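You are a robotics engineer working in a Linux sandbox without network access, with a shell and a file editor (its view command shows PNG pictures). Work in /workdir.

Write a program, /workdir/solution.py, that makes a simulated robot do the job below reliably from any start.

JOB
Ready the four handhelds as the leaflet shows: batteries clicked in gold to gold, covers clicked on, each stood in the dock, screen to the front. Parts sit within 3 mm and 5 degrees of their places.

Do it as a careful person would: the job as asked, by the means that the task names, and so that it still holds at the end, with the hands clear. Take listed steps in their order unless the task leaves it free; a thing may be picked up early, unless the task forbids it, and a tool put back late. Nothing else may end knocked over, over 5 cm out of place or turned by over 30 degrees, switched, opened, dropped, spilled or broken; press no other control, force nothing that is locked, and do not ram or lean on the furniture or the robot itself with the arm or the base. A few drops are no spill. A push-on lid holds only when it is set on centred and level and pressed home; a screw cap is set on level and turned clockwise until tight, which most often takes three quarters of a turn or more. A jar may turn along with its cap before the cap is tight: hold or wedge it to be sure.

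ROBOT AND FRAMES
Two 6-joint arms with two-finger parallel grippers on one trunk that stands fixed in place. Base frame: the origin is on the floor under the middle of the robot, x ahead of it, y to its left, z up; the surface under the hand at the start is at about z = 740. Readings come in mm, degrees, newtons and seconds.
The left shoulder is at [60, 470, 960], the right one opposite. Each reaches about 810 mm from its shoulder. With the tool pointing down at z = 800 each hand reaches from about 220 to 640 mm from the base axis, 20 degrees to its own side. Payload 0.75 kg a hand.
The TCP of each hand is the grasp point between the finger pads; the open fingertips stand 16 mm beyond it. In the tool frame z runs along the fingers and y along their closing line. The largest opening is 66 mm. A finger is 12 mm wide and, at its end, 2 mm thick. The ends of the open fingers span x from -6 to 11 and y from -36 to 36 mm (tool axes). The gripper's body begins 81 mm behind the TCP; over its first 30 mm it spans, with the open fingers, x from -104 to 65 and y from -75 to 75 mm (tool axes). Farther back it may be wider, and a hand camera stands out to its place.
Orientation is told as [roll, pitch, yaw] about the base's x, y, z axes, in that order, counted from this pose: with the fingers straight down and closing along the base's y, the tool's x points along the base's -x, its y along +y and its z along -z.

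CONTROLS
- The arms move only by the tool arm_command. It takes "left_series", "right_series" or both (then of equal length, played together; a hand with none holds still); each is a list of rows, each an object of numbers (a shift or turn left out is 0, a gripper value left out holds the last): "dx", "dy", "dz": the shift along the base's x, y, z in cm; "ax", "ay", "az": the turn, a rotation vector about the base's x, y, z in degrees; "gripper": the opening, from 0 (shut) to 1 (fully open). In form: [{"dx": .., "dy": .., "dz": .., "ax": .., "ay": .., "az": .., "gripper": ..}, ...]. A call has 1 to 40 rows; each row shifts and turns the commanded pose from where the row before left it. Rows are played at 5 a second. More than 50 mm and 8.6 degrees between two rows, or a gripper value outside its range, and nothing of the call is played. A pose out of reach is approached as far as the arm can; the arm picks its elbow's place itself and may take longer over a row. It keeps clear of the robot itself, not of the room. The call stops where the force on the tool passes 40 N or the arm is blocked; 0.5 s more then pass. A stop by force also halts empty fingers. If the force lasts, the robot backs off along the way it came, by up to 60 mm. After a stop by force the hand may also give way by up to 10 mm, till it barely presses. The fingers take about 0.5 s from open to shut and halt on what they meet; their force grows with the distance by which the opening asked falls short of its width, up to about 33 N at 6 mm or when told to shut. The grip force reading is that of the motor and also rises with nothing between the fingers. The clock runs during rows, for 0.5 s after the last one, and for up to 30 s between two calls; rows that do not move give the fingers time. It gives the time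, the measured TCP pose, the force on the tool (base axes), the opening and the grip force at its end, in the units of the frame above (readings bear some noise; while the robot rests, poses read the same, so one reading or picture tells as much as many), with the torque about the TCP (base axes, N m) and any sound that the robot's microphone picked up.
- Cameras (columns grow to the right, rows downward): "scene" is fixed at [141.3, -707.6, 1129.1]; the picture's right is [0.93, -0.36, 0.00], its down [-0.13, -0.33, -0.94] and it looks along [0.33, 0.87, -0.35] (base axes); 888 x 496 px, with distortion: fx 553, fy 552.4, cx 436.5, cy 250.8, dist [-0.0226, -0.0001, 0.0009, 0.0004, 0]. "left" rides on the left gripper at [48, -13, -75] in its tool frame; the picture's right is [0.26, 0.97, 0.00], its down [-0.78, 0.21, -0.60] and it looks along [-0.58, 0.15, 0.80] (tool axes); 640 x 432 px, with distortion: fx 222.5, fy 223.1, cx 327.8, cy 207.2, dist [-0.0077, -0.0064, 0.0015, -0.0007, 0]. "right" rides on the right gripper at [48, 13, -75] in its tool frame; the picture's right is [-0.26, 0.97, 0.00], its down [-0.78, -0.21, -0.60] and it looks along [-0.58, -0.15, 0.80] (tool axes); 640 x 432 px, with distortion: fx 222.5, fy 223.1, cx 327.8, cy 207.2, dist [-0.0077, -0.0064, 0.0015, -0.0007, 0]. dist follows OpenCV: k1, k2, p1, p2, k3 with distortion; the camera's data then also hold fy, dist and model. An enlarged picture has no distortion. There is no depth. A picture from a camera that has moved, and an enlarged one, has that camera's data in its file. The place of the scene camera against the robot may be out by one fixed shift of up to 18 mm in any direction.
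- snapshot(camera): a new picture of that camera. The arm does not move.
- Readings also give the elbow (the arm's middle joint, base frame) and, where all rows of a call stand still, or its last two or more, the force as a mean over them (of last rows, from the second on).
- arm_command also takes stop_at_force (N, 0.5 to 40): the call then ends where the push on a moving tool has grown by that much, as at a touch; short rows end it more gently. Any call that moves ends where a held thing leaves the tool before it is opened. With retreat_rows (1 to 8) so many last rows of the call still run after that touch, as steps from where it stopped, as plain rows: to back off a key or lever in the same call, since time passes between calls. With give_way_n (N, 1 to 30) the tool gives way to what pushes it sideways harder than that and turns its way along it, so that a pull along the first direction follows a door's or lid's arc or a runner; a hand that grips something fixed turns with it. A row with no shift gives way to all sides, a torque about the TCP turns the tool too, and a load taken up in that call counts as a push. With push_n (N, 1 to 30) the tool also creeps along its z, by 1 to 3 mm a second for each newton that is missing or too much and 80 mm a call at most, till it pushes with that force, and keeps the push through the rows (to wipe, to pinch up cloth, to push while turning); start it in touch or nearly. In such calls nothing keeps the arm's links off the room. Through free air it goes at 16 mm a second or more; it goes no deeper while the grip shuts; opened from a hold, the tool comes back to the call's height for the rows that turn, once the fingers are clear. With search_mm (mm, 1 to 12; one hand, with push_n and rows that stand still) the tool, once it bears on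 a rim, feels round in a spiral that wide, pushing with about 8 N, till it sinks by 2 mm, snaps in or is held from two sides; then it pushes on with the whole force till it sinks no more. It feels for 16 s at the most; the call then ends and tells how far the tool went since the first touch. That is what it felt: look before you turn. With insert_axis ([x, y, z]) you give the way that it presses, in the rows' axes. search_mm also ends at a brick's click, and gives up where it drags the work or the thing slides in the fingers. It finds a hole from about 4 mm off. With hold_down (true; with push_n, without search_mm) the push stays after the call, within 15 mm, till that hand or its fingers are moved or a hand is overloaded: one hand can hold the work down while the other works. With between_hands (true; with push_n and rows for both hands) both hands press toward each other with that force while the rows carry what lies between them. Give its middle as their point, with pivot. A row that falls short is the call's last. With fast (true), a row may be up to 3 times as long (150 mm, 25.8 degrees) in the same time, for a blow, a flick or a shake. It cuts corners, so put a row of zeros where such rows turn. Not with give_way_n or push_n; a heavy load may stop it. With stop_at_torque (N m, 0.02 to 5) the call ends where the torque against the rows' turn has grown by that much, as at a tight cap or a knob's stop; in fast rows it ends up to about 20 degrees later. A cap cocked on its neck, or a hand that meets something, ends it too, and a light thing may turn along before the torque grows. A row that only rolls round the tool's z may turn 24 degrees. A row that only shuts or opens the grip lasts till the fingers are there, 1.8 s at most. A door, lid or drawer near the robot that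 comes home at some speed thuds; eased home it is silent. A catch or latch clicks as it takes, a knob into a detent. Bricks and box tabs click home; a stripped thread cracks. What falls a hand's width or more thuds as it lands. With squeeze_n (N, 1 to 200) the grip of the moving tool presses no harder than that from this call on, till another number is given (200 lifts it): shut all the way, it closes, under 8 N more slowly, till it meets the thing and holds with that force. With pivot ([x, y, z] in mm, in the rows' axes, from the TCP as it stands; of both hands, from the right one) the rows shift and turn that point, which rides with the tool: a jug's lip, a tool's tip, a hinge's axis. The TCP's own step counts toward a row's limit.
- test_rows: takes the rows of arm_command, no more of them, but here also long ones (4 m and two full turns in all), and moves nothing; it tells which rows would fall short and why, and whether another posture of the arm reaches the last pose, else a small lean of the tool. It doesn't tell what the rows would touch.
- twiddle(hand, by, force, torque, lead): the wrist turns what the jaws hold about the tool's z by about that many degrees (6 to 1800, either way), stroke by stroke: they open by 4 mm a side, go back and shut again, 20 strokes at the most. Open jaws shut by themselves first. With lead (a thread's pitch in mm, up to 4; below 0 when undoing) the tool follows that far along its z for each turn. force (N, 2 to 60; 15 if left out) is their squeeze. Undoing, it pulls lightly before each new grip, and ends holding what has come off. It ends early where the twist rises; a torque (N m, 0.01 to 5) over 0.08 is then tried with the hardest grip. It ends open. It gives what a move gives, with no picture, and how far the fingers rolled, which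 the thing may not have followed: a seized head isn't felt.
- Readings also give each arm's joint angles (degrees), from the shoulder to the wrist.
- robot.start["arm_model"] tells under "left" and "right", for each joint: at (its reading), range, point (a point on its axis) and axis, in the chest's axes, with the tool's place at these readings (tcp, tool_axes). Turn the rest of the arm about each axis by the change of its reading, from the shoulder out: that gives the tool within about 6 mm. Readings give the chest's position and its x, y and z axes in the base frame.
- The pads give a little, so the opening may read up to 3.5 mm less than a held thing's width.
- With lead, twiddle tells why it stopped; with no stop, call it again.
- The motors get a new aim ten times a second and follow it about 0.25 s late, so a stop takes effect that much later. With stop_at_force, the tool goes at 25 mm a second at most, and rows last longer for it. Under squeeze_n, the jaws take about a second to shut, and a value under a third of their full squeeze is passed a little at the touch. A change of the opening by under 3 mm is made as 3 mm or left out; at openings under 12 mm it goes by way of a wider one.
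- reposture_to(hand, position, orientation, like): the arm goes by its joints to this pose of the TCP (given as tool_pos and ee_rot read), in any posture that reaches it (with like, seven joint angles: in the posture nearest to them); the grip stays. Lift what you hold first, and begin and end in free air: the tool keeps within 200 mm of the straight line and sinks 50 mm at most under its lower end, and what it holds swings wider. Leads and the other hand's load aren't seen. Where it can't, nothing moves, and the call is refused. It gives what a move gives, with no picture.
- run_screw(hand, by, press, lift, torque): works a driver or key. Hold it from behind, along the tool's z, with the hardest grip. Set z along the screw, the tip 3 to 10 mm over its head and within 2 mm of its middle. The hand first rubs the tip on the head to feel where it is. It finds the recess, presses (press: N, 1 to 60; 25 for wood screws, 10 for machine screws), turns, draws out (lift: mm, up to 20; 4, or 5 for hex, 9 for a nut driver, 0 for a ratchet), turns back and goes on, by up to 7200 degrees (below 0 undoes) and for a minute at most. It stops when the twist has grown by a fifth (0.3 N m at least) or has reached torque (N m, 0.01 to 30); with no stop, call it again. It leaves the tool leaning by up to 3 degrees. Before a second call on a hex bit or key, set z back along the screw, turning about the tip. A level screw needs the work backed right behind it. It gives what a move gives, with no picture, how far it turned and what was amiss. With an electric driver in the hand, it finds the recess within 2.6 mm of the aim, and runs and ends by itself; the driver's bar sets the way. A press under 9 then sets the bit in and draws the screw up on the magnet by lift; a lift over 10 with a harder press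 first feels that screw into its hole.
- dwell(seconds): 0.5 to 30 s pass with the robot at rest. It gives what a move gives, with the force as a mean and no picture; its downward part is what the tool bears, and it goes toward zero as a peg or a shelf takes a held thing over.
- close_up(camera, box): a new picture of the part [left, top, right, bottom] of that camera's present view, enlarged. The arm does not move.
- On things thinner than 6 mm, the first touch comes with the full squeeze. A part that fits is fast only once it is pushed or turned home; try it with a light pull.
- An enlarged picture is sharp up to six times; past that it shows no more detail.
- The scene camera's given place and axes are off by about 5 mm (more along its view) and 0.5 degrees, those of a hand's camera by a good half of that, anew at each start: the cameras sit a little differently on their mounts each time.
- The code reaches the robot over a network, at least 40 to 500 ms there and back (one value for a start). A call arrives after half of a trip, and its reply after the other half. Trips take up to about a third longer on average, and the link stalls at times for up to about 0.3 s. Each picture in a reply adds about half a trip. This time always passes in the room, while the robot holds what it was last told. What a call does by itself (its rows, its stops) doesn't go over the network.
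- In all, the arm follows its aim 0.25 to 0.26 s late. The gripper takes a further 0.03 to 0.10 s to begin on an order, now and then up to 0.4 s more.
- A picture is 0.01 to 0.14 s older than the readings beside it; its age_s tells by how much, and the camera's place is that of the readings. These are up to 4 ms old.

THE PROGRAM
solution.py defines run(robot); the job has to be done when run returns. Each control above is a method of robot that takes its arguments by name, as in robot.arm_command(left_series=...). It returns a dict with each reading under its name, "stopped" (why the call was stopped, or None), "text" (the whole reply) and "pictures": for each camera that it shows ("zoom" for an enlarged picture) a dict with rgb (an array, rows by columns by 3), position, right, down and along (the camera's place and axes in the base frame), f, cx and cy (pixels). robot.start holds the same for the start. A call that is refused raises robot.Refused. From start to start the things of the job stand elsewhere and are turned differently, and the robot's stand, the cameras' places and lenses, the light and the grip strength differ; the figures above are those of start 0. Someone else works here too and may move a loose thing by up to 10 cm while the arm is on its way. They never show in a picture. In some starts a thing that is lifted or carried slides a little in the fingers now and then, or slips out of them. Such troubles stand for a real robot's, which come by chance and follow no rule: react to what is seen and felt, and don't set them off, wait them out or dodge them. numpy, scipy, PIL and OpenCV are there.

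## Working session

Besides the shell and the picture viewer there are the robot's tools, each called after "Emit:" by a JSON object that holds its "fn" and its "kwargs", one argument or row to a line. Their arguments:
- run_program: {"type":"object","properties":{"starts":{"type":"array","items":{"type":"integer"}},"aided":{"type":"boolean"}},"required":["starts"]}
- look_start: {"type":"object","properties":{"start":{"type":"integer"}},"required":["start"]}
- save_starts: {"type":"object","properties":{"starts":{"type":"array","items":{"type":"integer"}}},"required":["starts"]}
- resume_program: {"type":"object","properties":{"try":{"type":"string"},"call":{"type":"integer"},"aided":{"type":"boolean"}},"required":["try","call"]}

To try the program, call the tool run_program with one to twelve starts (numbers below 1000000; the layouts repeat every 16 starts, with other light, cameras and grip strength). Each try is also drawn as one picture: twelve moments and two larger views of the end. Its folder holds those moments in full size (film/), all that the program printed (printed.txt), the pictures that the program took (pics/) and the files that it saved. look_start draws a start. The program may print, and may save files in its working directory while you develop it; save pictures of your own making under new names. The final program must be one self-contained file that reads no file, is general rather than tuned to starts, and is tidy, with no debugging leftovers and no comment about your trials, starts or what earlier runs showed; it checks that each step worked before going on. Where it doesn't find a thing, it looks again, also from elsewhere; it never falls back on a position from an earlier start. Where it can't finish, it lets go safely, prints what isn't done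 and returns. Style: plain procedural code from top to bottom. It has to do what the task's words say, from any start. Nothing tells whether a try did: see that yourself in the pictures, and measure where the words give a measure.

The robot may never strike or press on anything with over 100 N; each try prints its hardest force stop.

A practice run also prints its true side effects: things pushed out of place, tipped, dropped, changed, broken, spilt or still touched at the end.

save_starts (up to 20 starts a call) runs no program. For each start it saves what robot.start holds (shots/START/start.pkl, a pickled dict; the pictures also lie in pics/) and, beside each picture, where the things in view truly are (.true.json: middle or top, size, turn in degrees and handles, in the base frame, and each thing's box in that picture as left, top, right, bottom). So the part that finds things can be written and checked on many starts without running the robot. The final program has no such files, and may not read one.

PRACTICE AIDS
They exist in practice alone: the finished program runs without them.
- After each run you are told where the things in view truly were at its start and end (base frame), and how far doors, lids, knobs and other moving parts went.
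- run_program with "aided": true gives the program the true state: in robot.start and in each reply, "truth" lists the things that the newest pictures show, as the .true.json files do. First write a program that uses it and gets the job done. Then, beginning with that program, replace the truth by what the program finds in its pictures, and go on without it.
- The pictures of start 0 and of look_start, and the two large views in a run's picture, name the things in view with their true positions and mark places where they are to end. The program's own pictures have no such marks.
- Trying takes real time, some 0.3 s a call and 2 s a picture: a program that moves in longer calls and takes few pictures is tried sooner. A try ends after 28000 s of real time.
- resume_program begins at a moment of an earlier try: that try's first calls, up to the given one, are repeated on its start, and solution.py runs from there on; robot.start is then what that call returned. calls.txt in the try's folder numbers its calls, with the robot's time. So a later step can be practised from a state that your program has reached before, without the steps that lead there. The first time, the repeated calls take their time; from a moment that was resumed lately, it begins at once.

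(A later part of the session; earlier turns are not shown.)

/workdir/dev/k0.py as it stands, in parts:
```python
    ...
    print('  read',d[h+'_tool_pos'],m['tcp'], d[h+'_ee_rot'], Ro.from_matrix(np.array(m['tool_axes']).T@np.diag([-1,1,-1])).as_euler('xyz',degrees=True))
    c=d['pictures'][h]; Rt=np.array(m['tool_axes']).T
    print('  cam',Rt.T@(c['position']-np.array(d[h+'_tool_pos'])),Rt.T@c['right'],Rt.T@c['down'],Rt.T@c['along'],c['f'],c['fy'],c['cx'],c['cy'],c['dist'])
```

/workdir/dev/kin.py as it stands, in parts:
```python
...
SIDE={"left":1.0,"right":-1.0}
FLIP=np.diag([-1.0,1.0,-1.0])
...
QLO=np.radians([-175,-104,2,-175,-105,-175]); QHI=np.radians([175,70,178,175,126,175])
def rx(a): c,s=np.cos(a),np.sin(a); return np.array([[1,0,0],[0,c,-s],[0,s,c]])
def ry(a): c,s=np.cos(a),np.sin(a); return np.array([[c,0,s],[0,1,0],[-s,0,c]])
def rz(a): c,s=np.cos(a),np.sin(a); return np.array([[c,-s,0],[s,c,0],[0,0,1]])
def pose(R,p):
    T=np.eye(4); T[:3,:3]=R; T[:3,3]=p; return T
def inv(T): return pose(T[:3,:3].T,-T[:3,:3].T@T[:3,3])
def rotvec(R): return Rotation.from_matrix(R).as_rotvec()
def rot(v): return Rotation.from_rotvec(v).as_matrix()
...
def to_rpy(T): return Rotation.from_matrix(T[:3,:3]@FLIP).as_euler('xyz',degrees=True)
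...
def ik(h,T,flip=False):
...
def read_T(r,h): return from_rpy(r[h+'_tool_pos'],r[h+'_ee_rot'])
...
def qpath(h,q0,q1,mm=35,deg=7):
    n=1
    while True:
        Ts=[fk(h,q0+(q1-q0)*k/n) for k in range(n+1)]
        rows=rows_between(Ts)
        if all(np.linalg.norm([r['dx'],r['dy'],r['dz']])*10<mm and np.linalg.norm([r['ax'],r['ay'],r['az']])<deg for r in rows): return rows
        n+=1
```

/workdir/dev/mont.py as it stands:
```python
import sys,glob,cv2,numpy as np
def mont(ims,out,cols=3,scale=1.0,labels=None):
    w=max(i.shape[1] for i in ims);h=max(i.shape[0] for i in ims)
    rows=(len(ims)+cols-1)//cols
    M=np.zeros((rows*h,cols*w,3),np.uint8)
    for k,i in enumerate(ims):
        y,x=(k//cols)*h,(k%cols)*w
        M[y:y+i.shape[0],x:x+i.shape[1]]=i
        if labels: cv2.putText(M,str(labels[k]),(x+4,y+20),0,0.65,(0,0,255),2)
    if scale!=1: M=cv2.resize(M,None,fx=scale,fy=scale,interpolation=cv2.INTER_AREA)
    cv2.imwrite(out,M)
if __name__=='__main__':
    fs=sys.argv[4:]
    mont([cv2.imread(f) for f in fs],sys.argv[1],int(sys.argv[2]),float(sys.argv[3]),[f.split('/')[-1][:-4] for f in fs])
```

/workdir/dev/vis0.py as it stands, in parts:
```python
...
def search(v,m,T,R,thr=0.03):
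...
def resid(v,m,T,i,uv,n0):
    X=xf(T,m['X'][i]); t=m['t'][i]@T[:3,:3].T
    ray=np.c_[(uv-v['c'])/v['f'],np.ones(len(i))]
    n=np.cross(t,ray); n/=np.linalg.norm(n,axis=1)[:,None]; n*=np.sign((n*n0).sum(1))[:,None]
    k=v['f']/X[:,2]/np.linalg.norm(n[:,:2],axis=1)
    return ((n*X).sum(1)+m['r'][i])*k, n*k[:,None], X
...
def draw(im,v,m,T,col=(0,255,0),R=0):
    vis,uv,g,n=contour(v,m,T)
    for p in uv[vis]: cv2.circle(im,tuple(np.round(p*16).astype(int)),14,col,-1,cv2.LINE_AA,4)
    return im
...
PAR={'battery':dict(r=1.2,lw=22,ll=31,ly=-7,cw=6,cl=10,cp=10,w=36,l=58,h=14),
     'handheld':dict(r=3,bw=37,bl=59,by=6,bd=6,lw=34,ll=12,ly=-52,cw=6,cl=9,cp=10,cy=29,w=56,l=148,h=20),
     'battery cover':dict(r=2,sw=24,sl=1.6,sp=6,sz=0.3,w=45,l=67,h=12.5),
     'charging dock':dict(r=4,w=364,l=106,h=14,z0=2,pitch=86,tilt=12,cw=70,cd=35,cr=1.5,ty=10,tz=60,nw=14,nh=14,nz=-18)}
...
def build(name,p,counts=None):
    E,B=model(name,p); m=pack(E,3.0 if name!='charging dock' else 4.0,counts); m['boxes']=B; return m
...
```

View /tmp/m.png

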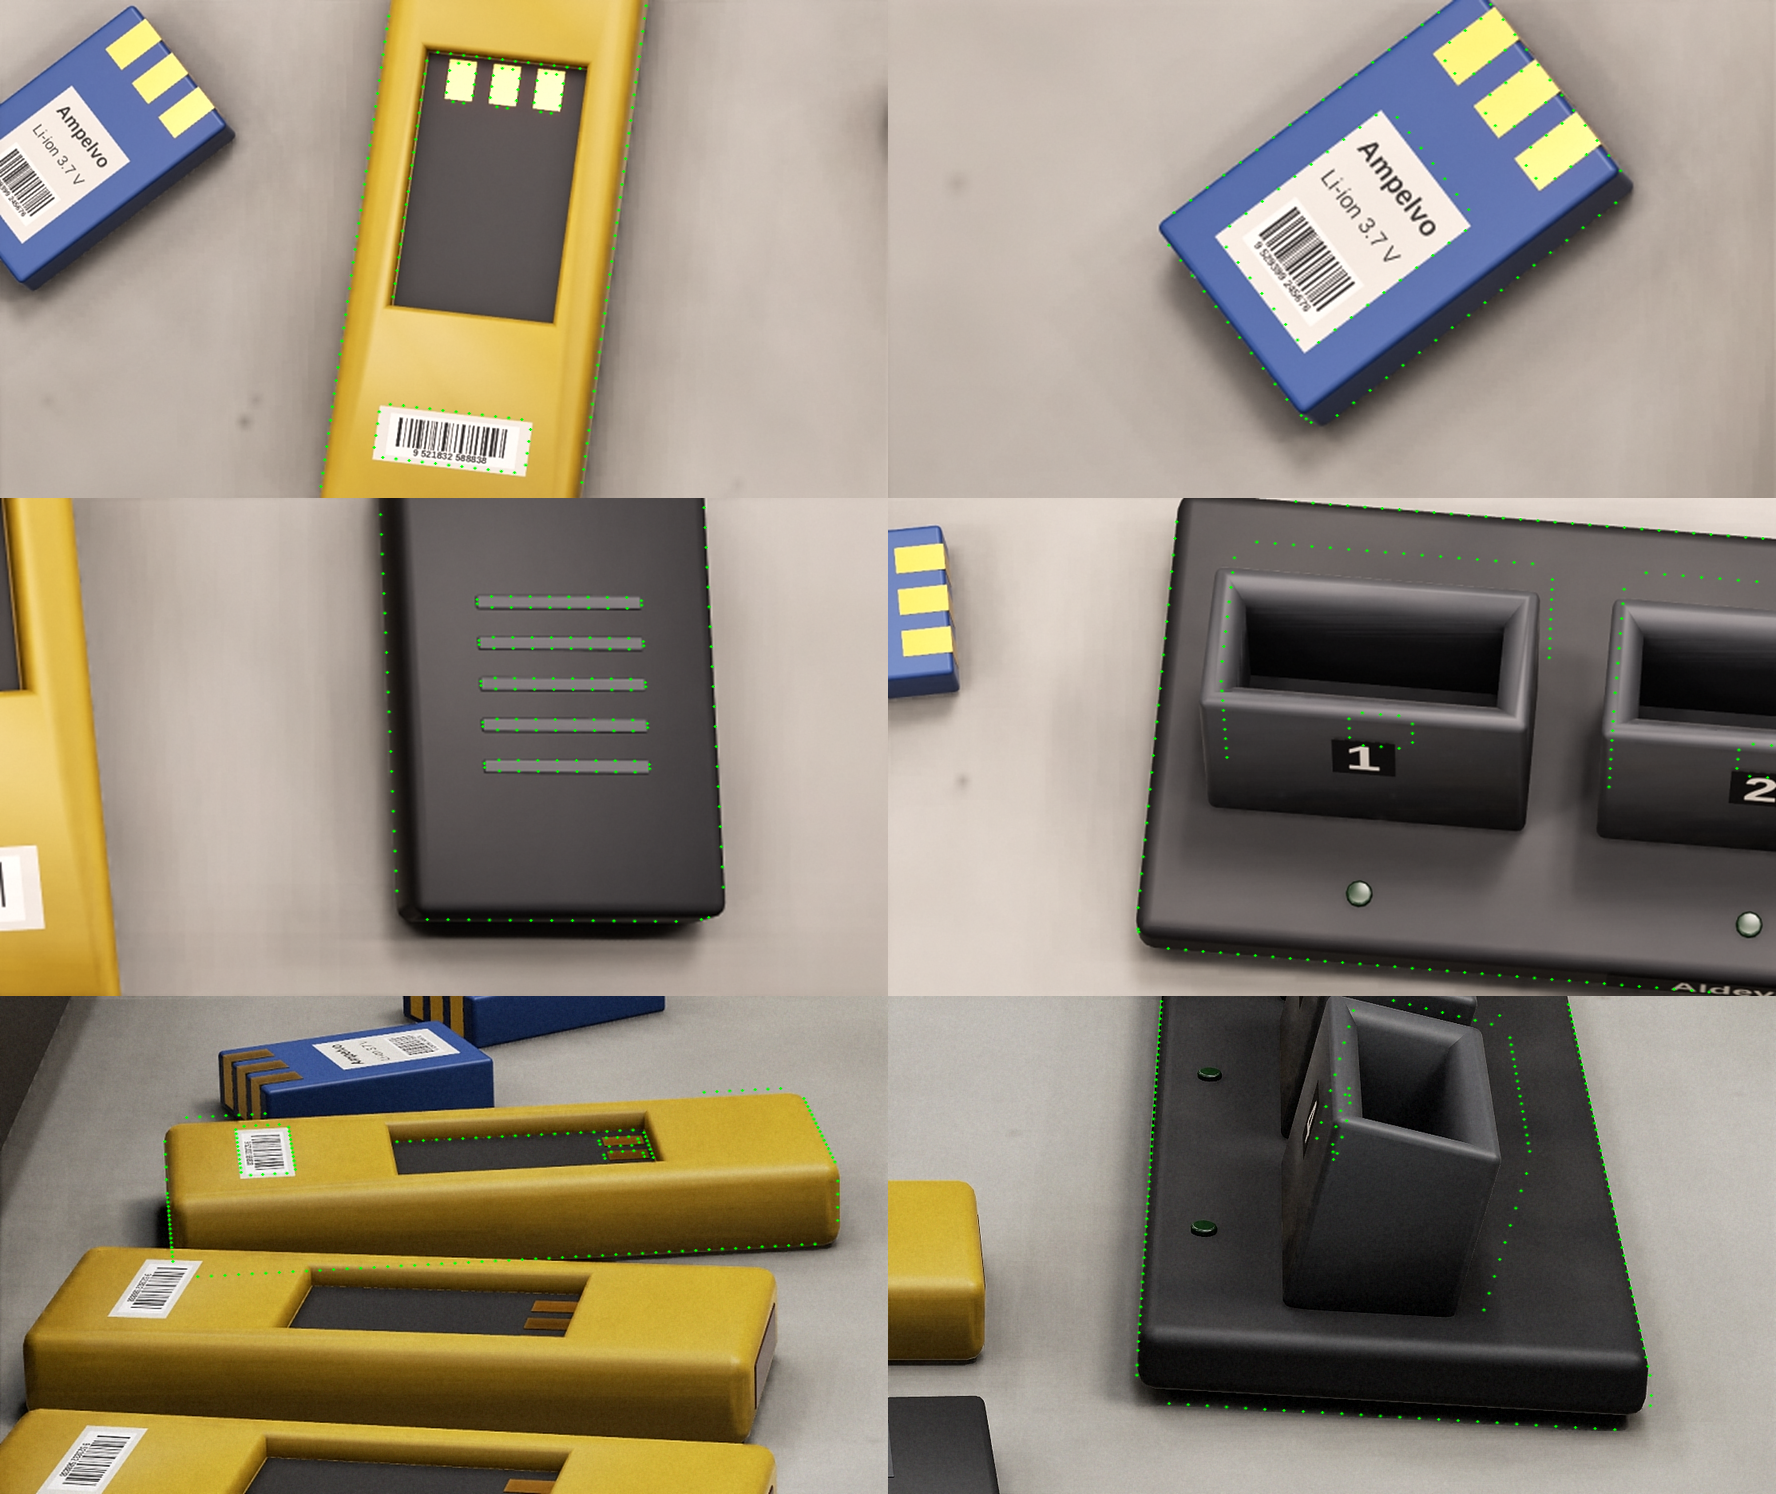

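```bash
cd /workdir; cat > dev/shape.py <<'E'
import sys,pickle; sys.path.insert(0,'/workdir/dev')
from vis0 import *; from mont import mont
np.set_printoptions(precision=2,suppress=True,linewidth=200)
def shape_fit(name,p,keys,views,mms=(3,2,2,1.5,1,1,.7,.7,.5,.5),drop=None,sr=0.5,builder=build,sig=2.0):
    p=dict(p); Ts=[T.copy() for v,T in views]; T0s=[T.copy() for T in Ts]; p0=dict(p)
    for mm in mms:
        m=builder(name,p); meas=[]
        for (v,_),T in zip(views,Ts):
            i,uv,n0,nv=search(v,m,T,int(mm*v['f']/T[2,3])+2,0.02)
            if drop is not None and len(i):
                k=~drop(m,i,n0@T[:3,:3]); i,uv,n0=i[k],uv[k],n0[k]
            meas.append((i,uv,n0))
        for it in range(3):
            m=builder(name,p,m['counts']); ms=[builder(name,{**p,k:p[k]+.01},m['counts']) for k in keys]
            N=len(keys)+6*len(views); H=np.zeros((N,N)); b=np.zeros(N); es=[]
            for a,((v,_),T,(i,uv,n0)) in enumerate(zip(views,Ts,meas)):
                sl=np.r_[0:len(keys),len(keys)+6*a:len(keys)+6*a+6]
                W0=np.r_[[1/8**2]*3,[1/np.radians(sr)**2]*3]; d0=np.r_[T[:3,3]-T0s[a][:3,3],rotvec(T[:3,:3]@T0s[a][:3,:3].T)]
                H[sl[-6:],sl[-6:]]+=W0; b[sl[-6:]]+=W0*d0
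                if len(i)<5: continue
                e,n,X=resid(v,m,T,i,uv,n0)
                J=np.c_[np.array([(resid(v,mk,T,i,uv,n0)[0]-e)/.01 for mk in ms]).T,n,np.cross(X-T[:3,3],n)]
                sg=max(0.7,mm*v['f']/T[2,3]/3); w=1/(1+(e/sg)**2)/sg**2
                H[np.ix_(sl,sl)]+=J.T@(J*w[:,None]); b[sl]+=J.T@(w*e); es.append(np.median(np.abs(e)))
            for j,k in enumerate(keys): H[j,j]+=1/sig**2; b[j]+=(p[k]-p0[k])/sig**2
            d=-np.linalg.solve(H,b)
            for j,k in enumerate(keys): p[k]+=d[j]
            for a in range(len(views)):
                x=d[len(keys)+6*a:][:6]; Ts[a]=pose(rot(x[3:])@Ts[a][:3,:3],Ts[a][:3,3]+x[:3])
    sd=np.sqrt(np.diag(np.linalg.inv(H)))[:len(keys)]
    print(name,' '.join(f'{k}={p[k]:.2f}({s:.2f})' for k,s in zip(keys,sd))); print(np.array(es))
    return p,Ts
if __name__=='__main__':
    F=pickle.load(open('/tmp/scenefits.pkl','rb')); ims=[]
    low=lambda m,i,n:(m['sil'][i])&(n[:,2]<-0.15)
    PAR['charging dock'].update(pitch=88,ty=5,tz=59)
    PAR['battery'].update(ll=32,lw=21)
    for name,keys,drop,sel in [('battery','r lw ll ly cw cl cp w h',None,range(8)),('handheld','r bw bl by bd lw ll ly cw cl cp cy w h',None,range(8)),('battery cover','r sw sl sp w sz',low,range(7)),('charging dock','pitch tilt cw cd ty tz nw nh nz',low,[0,1,3,4,5,6,7,12,13])]:
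        V=[(v,T) for n,v,T in F if n==name]; V=[V[k] for k in sel]
        p,Ts=shape_fit(name,PAR[name],keys.split(),V,drop=drop)
        for k in (0,3) if name!='charging dock' else (1,6,8,2): ims.append(draw(V[k][0]['rgb'][...,::-1].copy(),V[k][0],build(name,p),Ts[k]))
    mont(ims[6:],'/tmp/m.png',2)
E
python3 dev/shape.py
```

```text
battery r=1.36(0.09) lw=22.42(0.05) ll=30.41(0.06) ly=-8.00(0.04) cw=6.31(0.04) cl=11.08(0.05) cp=10.06(0.03) w=36.02(0.05) h=14.11(0.04)
[0.19 0.15 0.27 0.37 0.33 0.3  0.17 0.16]
handheld r=4.59(0.12) bw=36.47(0.06) bl=58.17(0.06) by=6.30(0.03) bd=5.06(0.03) lw=34.25(0.10) ll=12.27(0.03) ly=-52.13(0.03) cw=6.31(0.06) cl=9.30(0.05) cp=9.97(0.04) cy=29.47(0.04) w=55.65(0.07) h=19.93(0.06)
[0.14 0.12 0.19 0.21 0.16 0.14 0.14 0.17]
battery cover r=1.40(0.25) sw=23.88(0.08) sl=1.71(0.02) sp=6.03(0.01) w=45.12(0.15) sz=0.62(0.08)
[0.21 0.17 0.17 0.13 0.2  0.19 0.25]
charging dock pitch=88.06(0.03) tilt=11.99(0.14) cw=71.81(0.05) cd=35.85(0.06) ty=3.99(0.08) tz=57.45(0.10) nw=13.85(0.07) nh=14.03(0.14) nz=-17.31(0.13)
[0.09 0.12 0.14 0.13 0.31 0.27 0.08 0.14 0.04]
```

View /tmp/m.png

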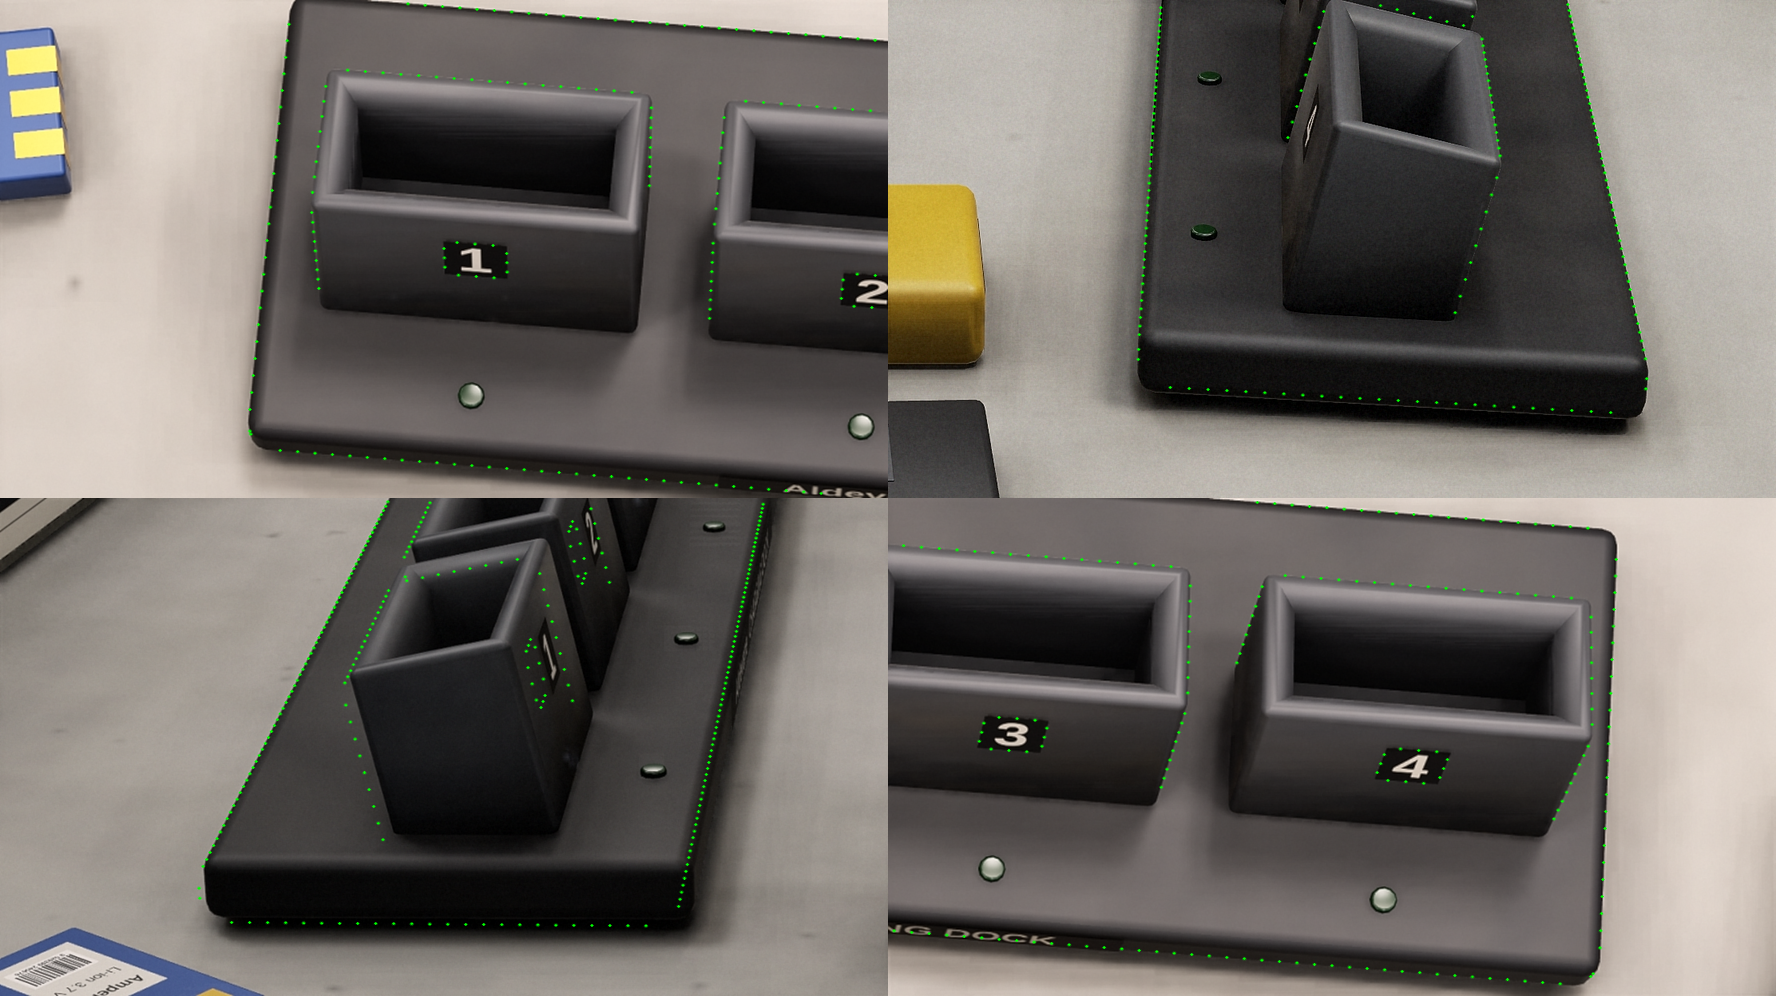

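```bash
cd /workdir; cat > solution.py <<'E'
import sys,pickle; sys.path.insert(0,'/workdir/dev')
from kin import *
def run(robot):
    log=[]; qc={}; st={'r':robot.start}; rng=np.random.default_rng(1)
    def ok(q): return q is not None and (q>QLO+.05).all() and (q<QHI-.05).all() and q[2]>0.5 and q[4]>0.3
    def go(h,T,g=None):
        q=ik(h,T)
        if h not in qc:
            r=robot.reposture_to(hand=h,position=list(T[:3,3]),orientation=list(to_rpy(T)),like=list(np.insert(np.degrees(q),2,0)))
        else:
            rows=qpath(h,qc[h],q)+[{},{}]
            if g is not None: rows[0]['gripper']=g; rows+=[{},{},{}]
            for i in range(0,len(rows),40): r=robot.arm_command(**{h+'_series':rows[i:i+40]})
        qc[h]=q; st['r']=r
        if r['stopped']: print(r['stopped'])
    def snap(h,tag):
        r=robot.close_up(camera=h,box=[0,0,640,432])
        log.append(dict(h=h,tag=tag,qc=qc[h].copy(),r={k:v for k,v in st['r'].items() if k!='truth'},pic=list(r['pictures'].values())[0],truth=r.get('truth')))
    def tool(p,yaw,pitch,roll=0): return pose(rz(np.radians(yaw))@ry(np.radians(pitch))@rx(np.radians(roll))@FLIP,p)
    H=np.array([t['centre'] for t in robot.start['truth'] if t['name']=='handheld'])
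    go('right',tool([330,-450,950],0,0)); go('left',tool([330,450,950],0,0))
    for h in ('left','right'):
        s=SIDE[h]; n=0
        while n<26:
            c=H[rng.integers(len(H))]
            yaw=rng.uniform(-150,150) if n>12 else rng.uniform(-40,40); pitch=rng.uniform(-20,35); roll=rng.uniform(-20,20)
            R=tool([0,0,0],yaw,pitch,roll)[:3,:3]
            d=R@np.array([-0.2,0,1.0]); d/=np.linalg.norm(d)
            p=c-d*rng.uniform(170,330)-R@[48,0,-75]
            T=pose(R,p)
            if p[2]<860 or p[0]<250 or p[0]>520 or not ok(ik(h,T)) or min((p+R@[x,y,-90])[2] for x in (-104,65) for y in (-75,75))<850 or min((p+R@[x,y,-z])[0] for x in (-104,65) for y in (-75,75) for z in (80,200))<170: continue
            go(h,T); snap(h,'cal'); n+=1
        go(h,tool([330,520*s,900],45*s,0))
        for g in (1,0.85,0.68,0.55,0.3,0):
            go(h,tool([330,520*s,900],45*s,0),g); snap(h,'finger')
        go(h,tool([330,450*s,950],0,0),1)
    pickle.dump(log,open('log.pkl','wb'))
E
```

```text
(no output)
```

Emit:
{"fn": "run_program", "kwargs": {
  "starts": [2,9,27],
  "aided": true
}}

```text
start 2: the program ran to its end; ended at 215 s after 134 calls; force stops 0; side effects: none; picture: runs/006_start2/film.png
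truly, at the start (base frame, mm): charging dock middle [557.0, 74.0, 771.0], turned -105.0 degrees; handheld middle [312.0, 230.0, 750.0], turned -82.0 degrees; handheld middle [296.0, 121.0, 750.0], turned -97.0 degrees; handheld middle [316.0, 12.0, 750.0], turned -88.0 degrees; handheld middle [313.0, -87.0, 750.0], turned -75.0 degrees; battery middle [335.0, 373.0, 747.0], turned -39.0 degrees; battery cover middle [298.0, -198.0, 746.0], turned 151.0 degrees; battery middle [454.0, 377.0, 747.0], turned -169.0 degrees; battery cover middle [415.0, -373.0, 746.0], turned -97.0 degrees; battery middle [546.0, 374.0, 747.0], turned 61.0 degrees; battery cover middle [532.0, -185.0, 746.0], turned -54.0 degrees; battery middle [374.0, 520.0, 747.0], turned 91.0 degrees; battery cover middle [392.0, -266.0, 746.0], turned -100.0 degrees
truly, at the end (base frame, mm): charging dock middle [557.0, 74.0, 771.0], turned -105.0 degrees; handheld middle [312.0, 230.0, 750.0], turned -82.0 degrees; handheld middle [296.0, 121.0, 750.0], turned -97.0 degrees; handheld middle [316.0, 12.0, 750.0], turned -88.0 degrees; handheld middle [313.0, -87.0, 750.0], turned -75.0 degrees; battery middle [335.0, 373.0, 747.0], turned -39.0 degrees; battery cover middle [298.0, -198.0, 746.0], turned 151.0 degrees; battery middle [454.0, 377.0, 747.0], turned -169.0 degrees; battery cover middle [415.0, -373.0, 746.0], turned -97.0 degrees; battery middle [546.0, 374.0, 747.0], turned 61.0 degrees; battery cover middle [532.0, -185.0, 746.0], turned -54.0 degrees; battery middle [374.0, 520.0, 747.0], turned 91.0 degrees; battery cover middle [392.0, -266.0, 746.0], turned -100.0 degrees

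start 9: the program ran to its end; ended at 282 s after 134 calls; force stops 0; side effects: none; picture: runs/006_start9/film.png
truly, at the start (base frame, mm): charging dock middle [513.0, -15.0, 771.0], turned -83.0 degrees; handheld middle [318.0, 117.0, 750.0], turned -101.0 degrees; handheld middle [343.0, 23.0, 750.0], turned -88.0 degrees; handheld middle [307.0, -63.0, 750.0], turned -99.0 degrees; handheld middle [303.0, -180.0, 750.0], turned -101.0 degrees; battery middle [255.0, 221.0, 747.0], turned 172.0 degrees; battery cover middle [302.0, -280.0, 746.0], turned 83.0 degrees; battery middle [369.0, 221.0, 747.0], turned 167.0 degrees; battery cover middle [282.0, -401.0, 746.0], turned -56.0 degrees; battery middle [514.0, 273.0, 747.0], turned -63.0 degrees; battery cover middle [556.0, -276.0, 746.0], turned -164.0 degrees; battery middle [380.0, 355.0, 747.0], turned 99.0 degrees; battery cover middle [510.0, -433.0, 746.0], turned -85.0 degrees
truly, at the end (base frame, mm): charging dock middle [513.0, -15.0, 771.0], turned -83.0 degrees; handheld middle [318.0, 117.0, 750.0], turned -101.0 degrees; handheld middle [343.0, 23.0, 750.0], turned -88.0 degrees; handheld middle [307.0, -63.0, 750.0], turned -99.0 degrees; handheld middle [303.0, -180.0, 750.0], turned -101.0 degrees; battery middle [255.0, 221.0, 747.0], turned 172.0 degrees; battery cover middle [302.0, -280.0, 746.0], turned 83.0 degrees; battery middle [369.0, 221.0, 747.0], turned 167.0 degrees; battery cover middle [282.0, -401.0, 746.0], turned -56.0 degrees; battery middle [514.0, 273.0, 747.0], turned -63.0 degrees; battery cover middle [556.0, -276.0, 746.0], turned -164.0 degrees; battery middle [380.0, 355.0, 747.0], turned 99.0 degrees; battery cover middle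 [510.0, -433.0, 746.0], turned -85.0 degrees

start 27: the program ran to its end; ended at 211 s after 134 calls; force stops 0; side effects: none; picture: runs/006_start27/film.png
truly, at the start (base frame, mm): charging dock middle [539.0, 2.0, 771.0], turned -103.0 degrees; handheld middle [337.0, 159.0, 750.0], turned -91.0 degrees; handheld middle [326.0, 79.0, 750.0], turned -89.0 degrees; handheld middle [305.0, -32.0, 750.0], turned -82.0 degrees; handheld middle [352.0, -118.0, 750.0], turned -90.0 degrees; battery middle [387.0, 519.0, 747.0], turned -71.0 degrees; battery cover middle [307.0, -229.0, 746.0], turned -83.0 degrees; battery middle [359.0, 377.0, 747.0], turned -90.0 degrees; battery cover middle [279.0, -359.0, 746.0], turned -98.0 degrees; battery middle [487.0, 345.0, 747.0], turned 139.0 degrees; battery cover middle [455.0, -252.0, 746.0], turned -78.0 degrees; battery middle [456.0, 261.0, 747.0], turned 25.0 degrees; battery cover middle [371.0, -343.0, 746.0], turned 39.0 degrees
truly, at the end (base frame, mm): charging dock middle [539.0, 2.0, 771.0], turned -103.0 degrees; handheld middle [337.0, 159.0, 750.0], turned -91.0 degrees; handheld middle [326.0, 79.0, 750.0], turned -89.0 degrees; handheld middle [305.0, -32.0, 750.0], turned -82.0 degrees; handheld middle [352.0, -118.0, 750.0], turned -90.0 degrees; battery middle [387.0, 519.0, 747.0], turned -71.0 degrees; battery cover middle [307.0, -229.0, 746.0], turned -83.0 degrees; battery middle [359.0, 377.0, 747.0], turned -90.0 degrees; battery cover middle [279.0, -359.0, 746.0], turned -98.0 degrees; battery middle [487.0, 345.0, 747.0], turned 139.0 degrees; battery cover middle [455.0, -252.0, 746.0], turned -78.0 degrees; battery middle [456.0, 261.0, 747.0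], turned 25.0 degrees; battery cover middle [371.0, -343.0, 746.0], turned 39.0 degrees
```

```bash
cd /workdir; ls runs; d=$(ls -d runs/*_start2); python3 dev/mont.py /tmp/m.png 3 1 $(ls $d/pics/*zoom.png | sed -n '27p;30p;32p;59p;62p;64p')
```

```text
002_start0
003_start1
004_start1
005_start1
005_start4
005_start7
005_start8
006_start2
006_start27
006_start9
```

View /tmp/m.png

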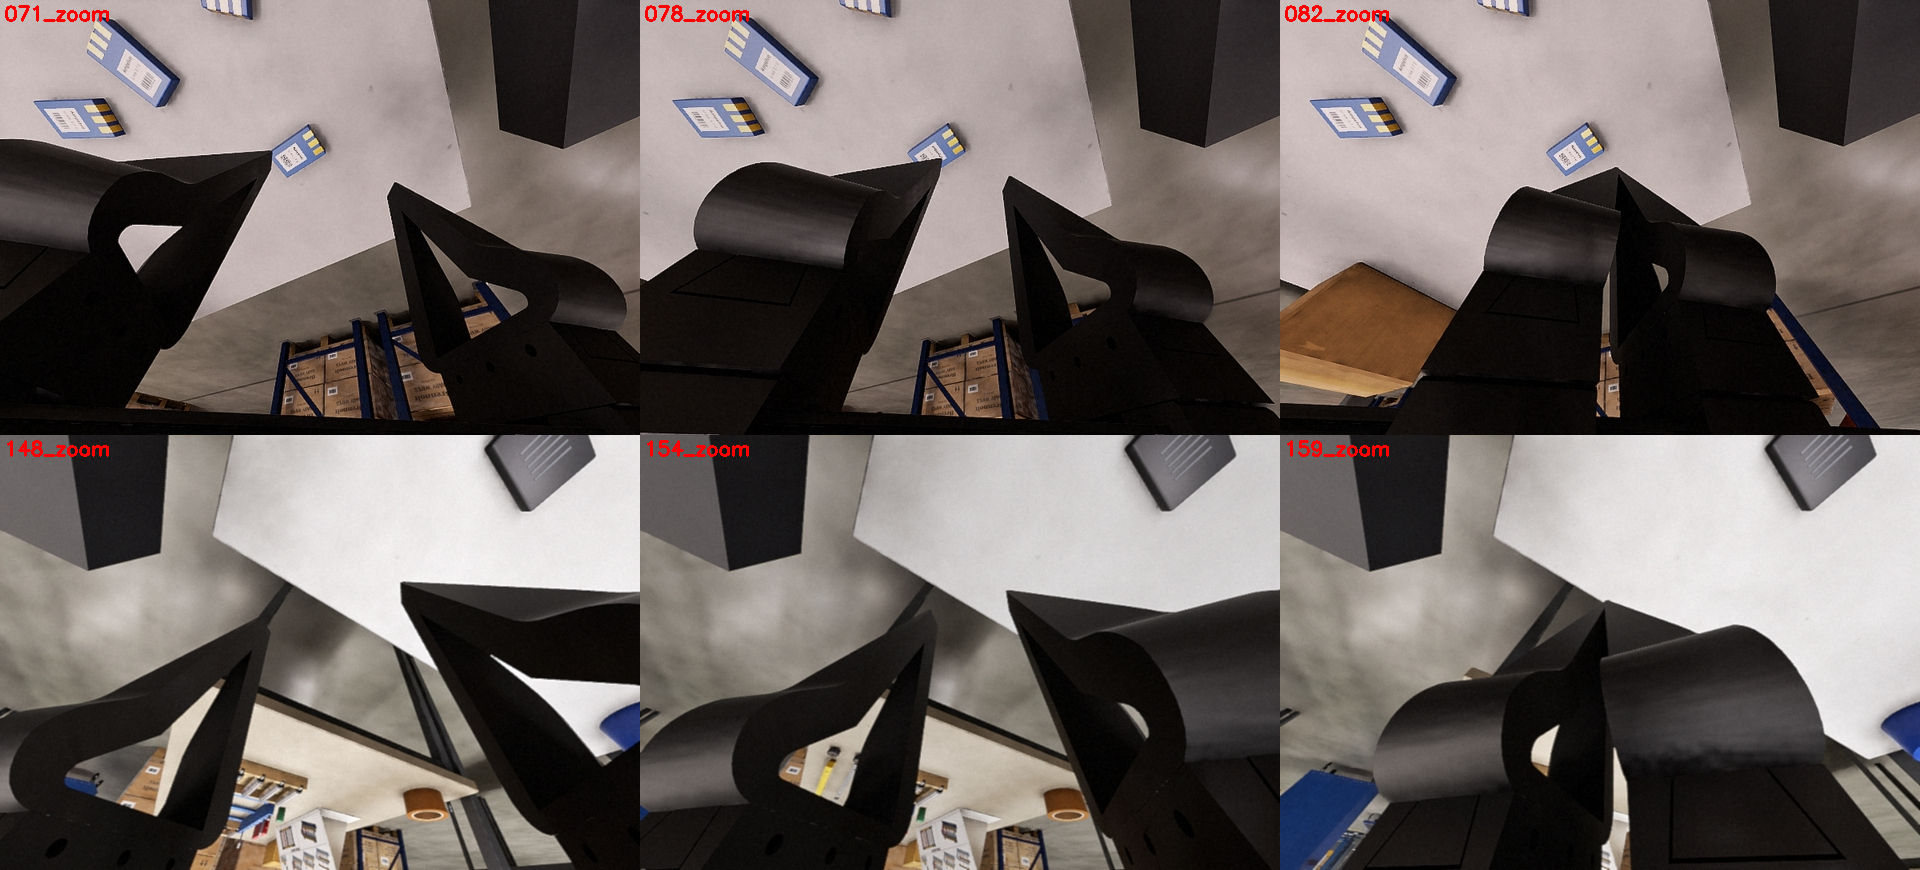

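```bash
cd /workdir; cat > dev/k1.py <<'E'
import sys,pickle; sys.path.insert(0,'/workdir/dev')
from kin import *
np.set_printoptions(precision=2,suppress=True,linewidth=200)
for s in range(16):
  d=pickle.load(open(f'shots/{s}/start.pkl','rb'))
  for h in ('left','right'):
    c=d['pictures'][h]; T=read_T(d,h); Rt=T[:3,:3]
    print(s,h[0],Rt.T@(c['position']-T[:3,3]),Rt.T@c['along'],c['f'],c['cx'],c['cy'],c['dist'][:2],c['rgb'].shape[:2],c['model'],end=' | ')
  c=d['pictures']['scene']; print(c['f'])
L=pickle.load(open('runs/006_start2/log.pkl','rb'))
for e in (L[0],L[-1]): print({k:v for k,v in e['pic'].items() if k!='rgb'})
E
python3 dev/k1.py; python3 dev/mont.py /tmp/m.png 4 0.7 shots/{2,3,4,5,6,7,8,9,10,11,12,13,14,15}/pics/000_left.png shots/{2,3,4,5,6,7}/pics/000_right.png
```

```text
0 l [ 48.35 -13.64 -74.55] [-0.58  0.15  0.8 ] 222.5 327.8 207.2 [-0.01 -0.01] (432, 640) radial | 0 r [ 48.38  13.55 -74.14] [-0.58 -0.15  0.8 ] 222.5 327.8 207.2 [-0.01 -0.01] (432, 640) radial | 553.0
1 l [ 48.69 -12.34 -74.58] [-0.58  0.15  0.8 ] 222.5 327.8 207.2 [-0.01 -0.01] (432, 640) radial | 1 r [ 47.7   12.54 -74.22] [-0.58 -0.15  0.8 ] 222.5 327.8 207.2 [-0.01 -0.01] (432, 640) radial | 606.2
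2 l [ 49.2  -12.27 -74.65] [-0.58  0.15  0.8 ] 222.5 327.8 207.2 [-0.01 -0.01] (432, 640) radial | 2 r [ 47.76  12.55 -74.07] [-0.58 -0.15  0.8 ] 222.5 327.8 207.2 [-0.01 -0.01] (432, 640) radial | 660.6
3 l [ 48.8  -12.36 -74.85] [-0.58  0.15  0.8 ] 222.5 327.8 207.2 [-0.01 -0.01] (432, 640) radial | 3 r [ 47.6   12.82 -74.17] [-0.58 -0.15  0.8 ] 222.5 327.8 207.2 [-0.01 -0.01] (432, 640) radial | 562.2
4 l [ 48.95 -12.64 -74.72] [-0.58  0.15  0.8 ] 222.5 327.8 207.2 [-0.01 -0.01] (432, 640) radial | 4 r [ 47.5   13.15 -74.45] [-0.58 -0.15  0.8 ] 222.5 327.8 207.2 [-0.01 -0.01] (432, 640) radial | 581.0
5 l [ 48.67 -13.31 -74.9 ] [-0.58  0.15  0.8 ] 222.5 327.8 207.2 [-0.01 -0.01] (432, 640) radial | 5 r [ 48.19  13.83 -74.11] [-0.58 -0.15  0.8 ] 222.5 327.8 207.2 [-0.01 -0.01] (432, 640) radial | 660.6
6 l [ 48.29 -11.91 -74.61] [-0.58  0.15  0.8 ] 222.5 327.8 207.2 [-0.01 -0.01] (432, 640) radial | 6 r [ 47.73  12.58 -74.6 ] [-0.58 -0.15  0.8 ] 222.5 327.8 207.2 [-0.01 -0.01] (432, 640) radial | 599.6
7 l [ 48.97 -12.62 -74.48] [-0.58  0.15  0.8 ] 222.5 327.8 207.2 [-0.01 -0.01] (432, 640) radial | 7 r [ 47.42  13.29 -74.21] [-0.58 -0.15  0.8 ] 222.5 327.8 207.2 [-0.01 -0.01] (432, 640) radial | 648.2
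8 l [ 47.61 -12.14 -74.88] [-0.58  0.15  0.8 ] 222.5 327.8 207.2 [-0.01 -0.01] (432, 640) radial | 8 r [ 48.52  12.06 -73.8 ] [-0.58 -0.15  0.8 ] 222.5 327.8 207.2 [-0.01 -0.01] (432, 640) radial | 581.5
9 l [ 48.47 -13.45 -74.68] [-0.58  0.15  0.8 ] 222.5 327.8 207.2 [-0.01 -0.01] (432, 640) radial | 9 r [ 48.35  13.19 -74.31] [-0.58 -0.15  0.8 ] 222.5 327.8 207.2 [-0.01 -0.01] (432, 640) radial | 660.6
10 l [ 48.17 -11.79 -74.7 ] [-0.58  0.15  0.8 ] 222.5 327.8 207.2 [-0.01 -0.01] (432, 640) radial | 10 r [ 47.84  11.66 -74.1 ] [-0.58 -0.15  0.8 ] 222.5 327.8 207.2 [-0.01 -0.01] (432, 640) radial | 585.3
11 l [ 48.19 -13.68 -74.87] [-0.58  0.15  0.8 ] 222.5 327.8 207.2 [-0.01 -0.01] (432, 640) radial | 11 r [ 48.46  13.1  -74.03] [-0.58 -0.15  0.8 ] 222.5 327.8 207.2 [-0.01 -0.01] (432, 640) radial | 660.6
12 l [ 48.83 -12.7  -74.65] [-0.57  0.15  0.8 ] 222.5 327.8 207.2 [-0.01 -0.01] (432, 640) radial | 12 r [ 48.13  13.14 -74.18] [-0.58 -0.15  0.8 ] 222.5 327.8 207.2 [-0.01 -0.01] (432, 640) radial | 579.4
13 l [ 48.87 -12.52 -74.88] [-0.58  0.15  0.8 ] 222.5 327.8 207.2 [-0.01 -0.01] (432, 640) radial | 13 r [ 47.45  12.98 -74.22] [-0.58 -0.15  0.8 ] 222.5 327.8 207.2 [-0.01 -0.01] (432, 640) radial | 586.2
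14 l [ 48.85 -12.65 -74.8 ] [-0.58  0.15  0.8 ] 222.5 327.8 207.2 [-0.01 -0.01] (432, 640) radial | 14 r [ 47.36  13.18 -73.86] [-0.58 -0.16  0.8 ] 222.5 327.8 207.2 [-0.01 -0.01] (432, 640) radial | 537.2
15 l [ 48.67 -13.02 -74.79] [-0.58  0.15  0.8 ] 222.5 327.8 207.2 [-0.01 -0.01] (432, 640) radial | 15 r [ 48.07  13.38 -74.25] [-0.58 -0.15  0.8 ] 222.5 327.8 207.2 [-0.01 -0.01] (432, 640) radial | 660.6
{'position': array([268.7,   9.3, 928.2]), 'right': array([-0.79,  0.56,  0.26]), 'down': array([0.51, 0.36, 0.78]), 'along': array([ 0.35,  0.75, -0.57]), 'f': 191.5, 'cx': 331.7, 'cy': 208.8, 'age_s': 0.034}
{'position': array([ 302.4, -477.2,  968.4]), 'right': array([ 0.86,  0.51, -0.01]), 'down': array([ 0.42, -0.69,  0.59]), 'along': array([ 0.29, -0.51, -0.81]), 'f': 191.5, 'cx': 331.7, 'cy': 208.8, 'age_s': 0.046}
```

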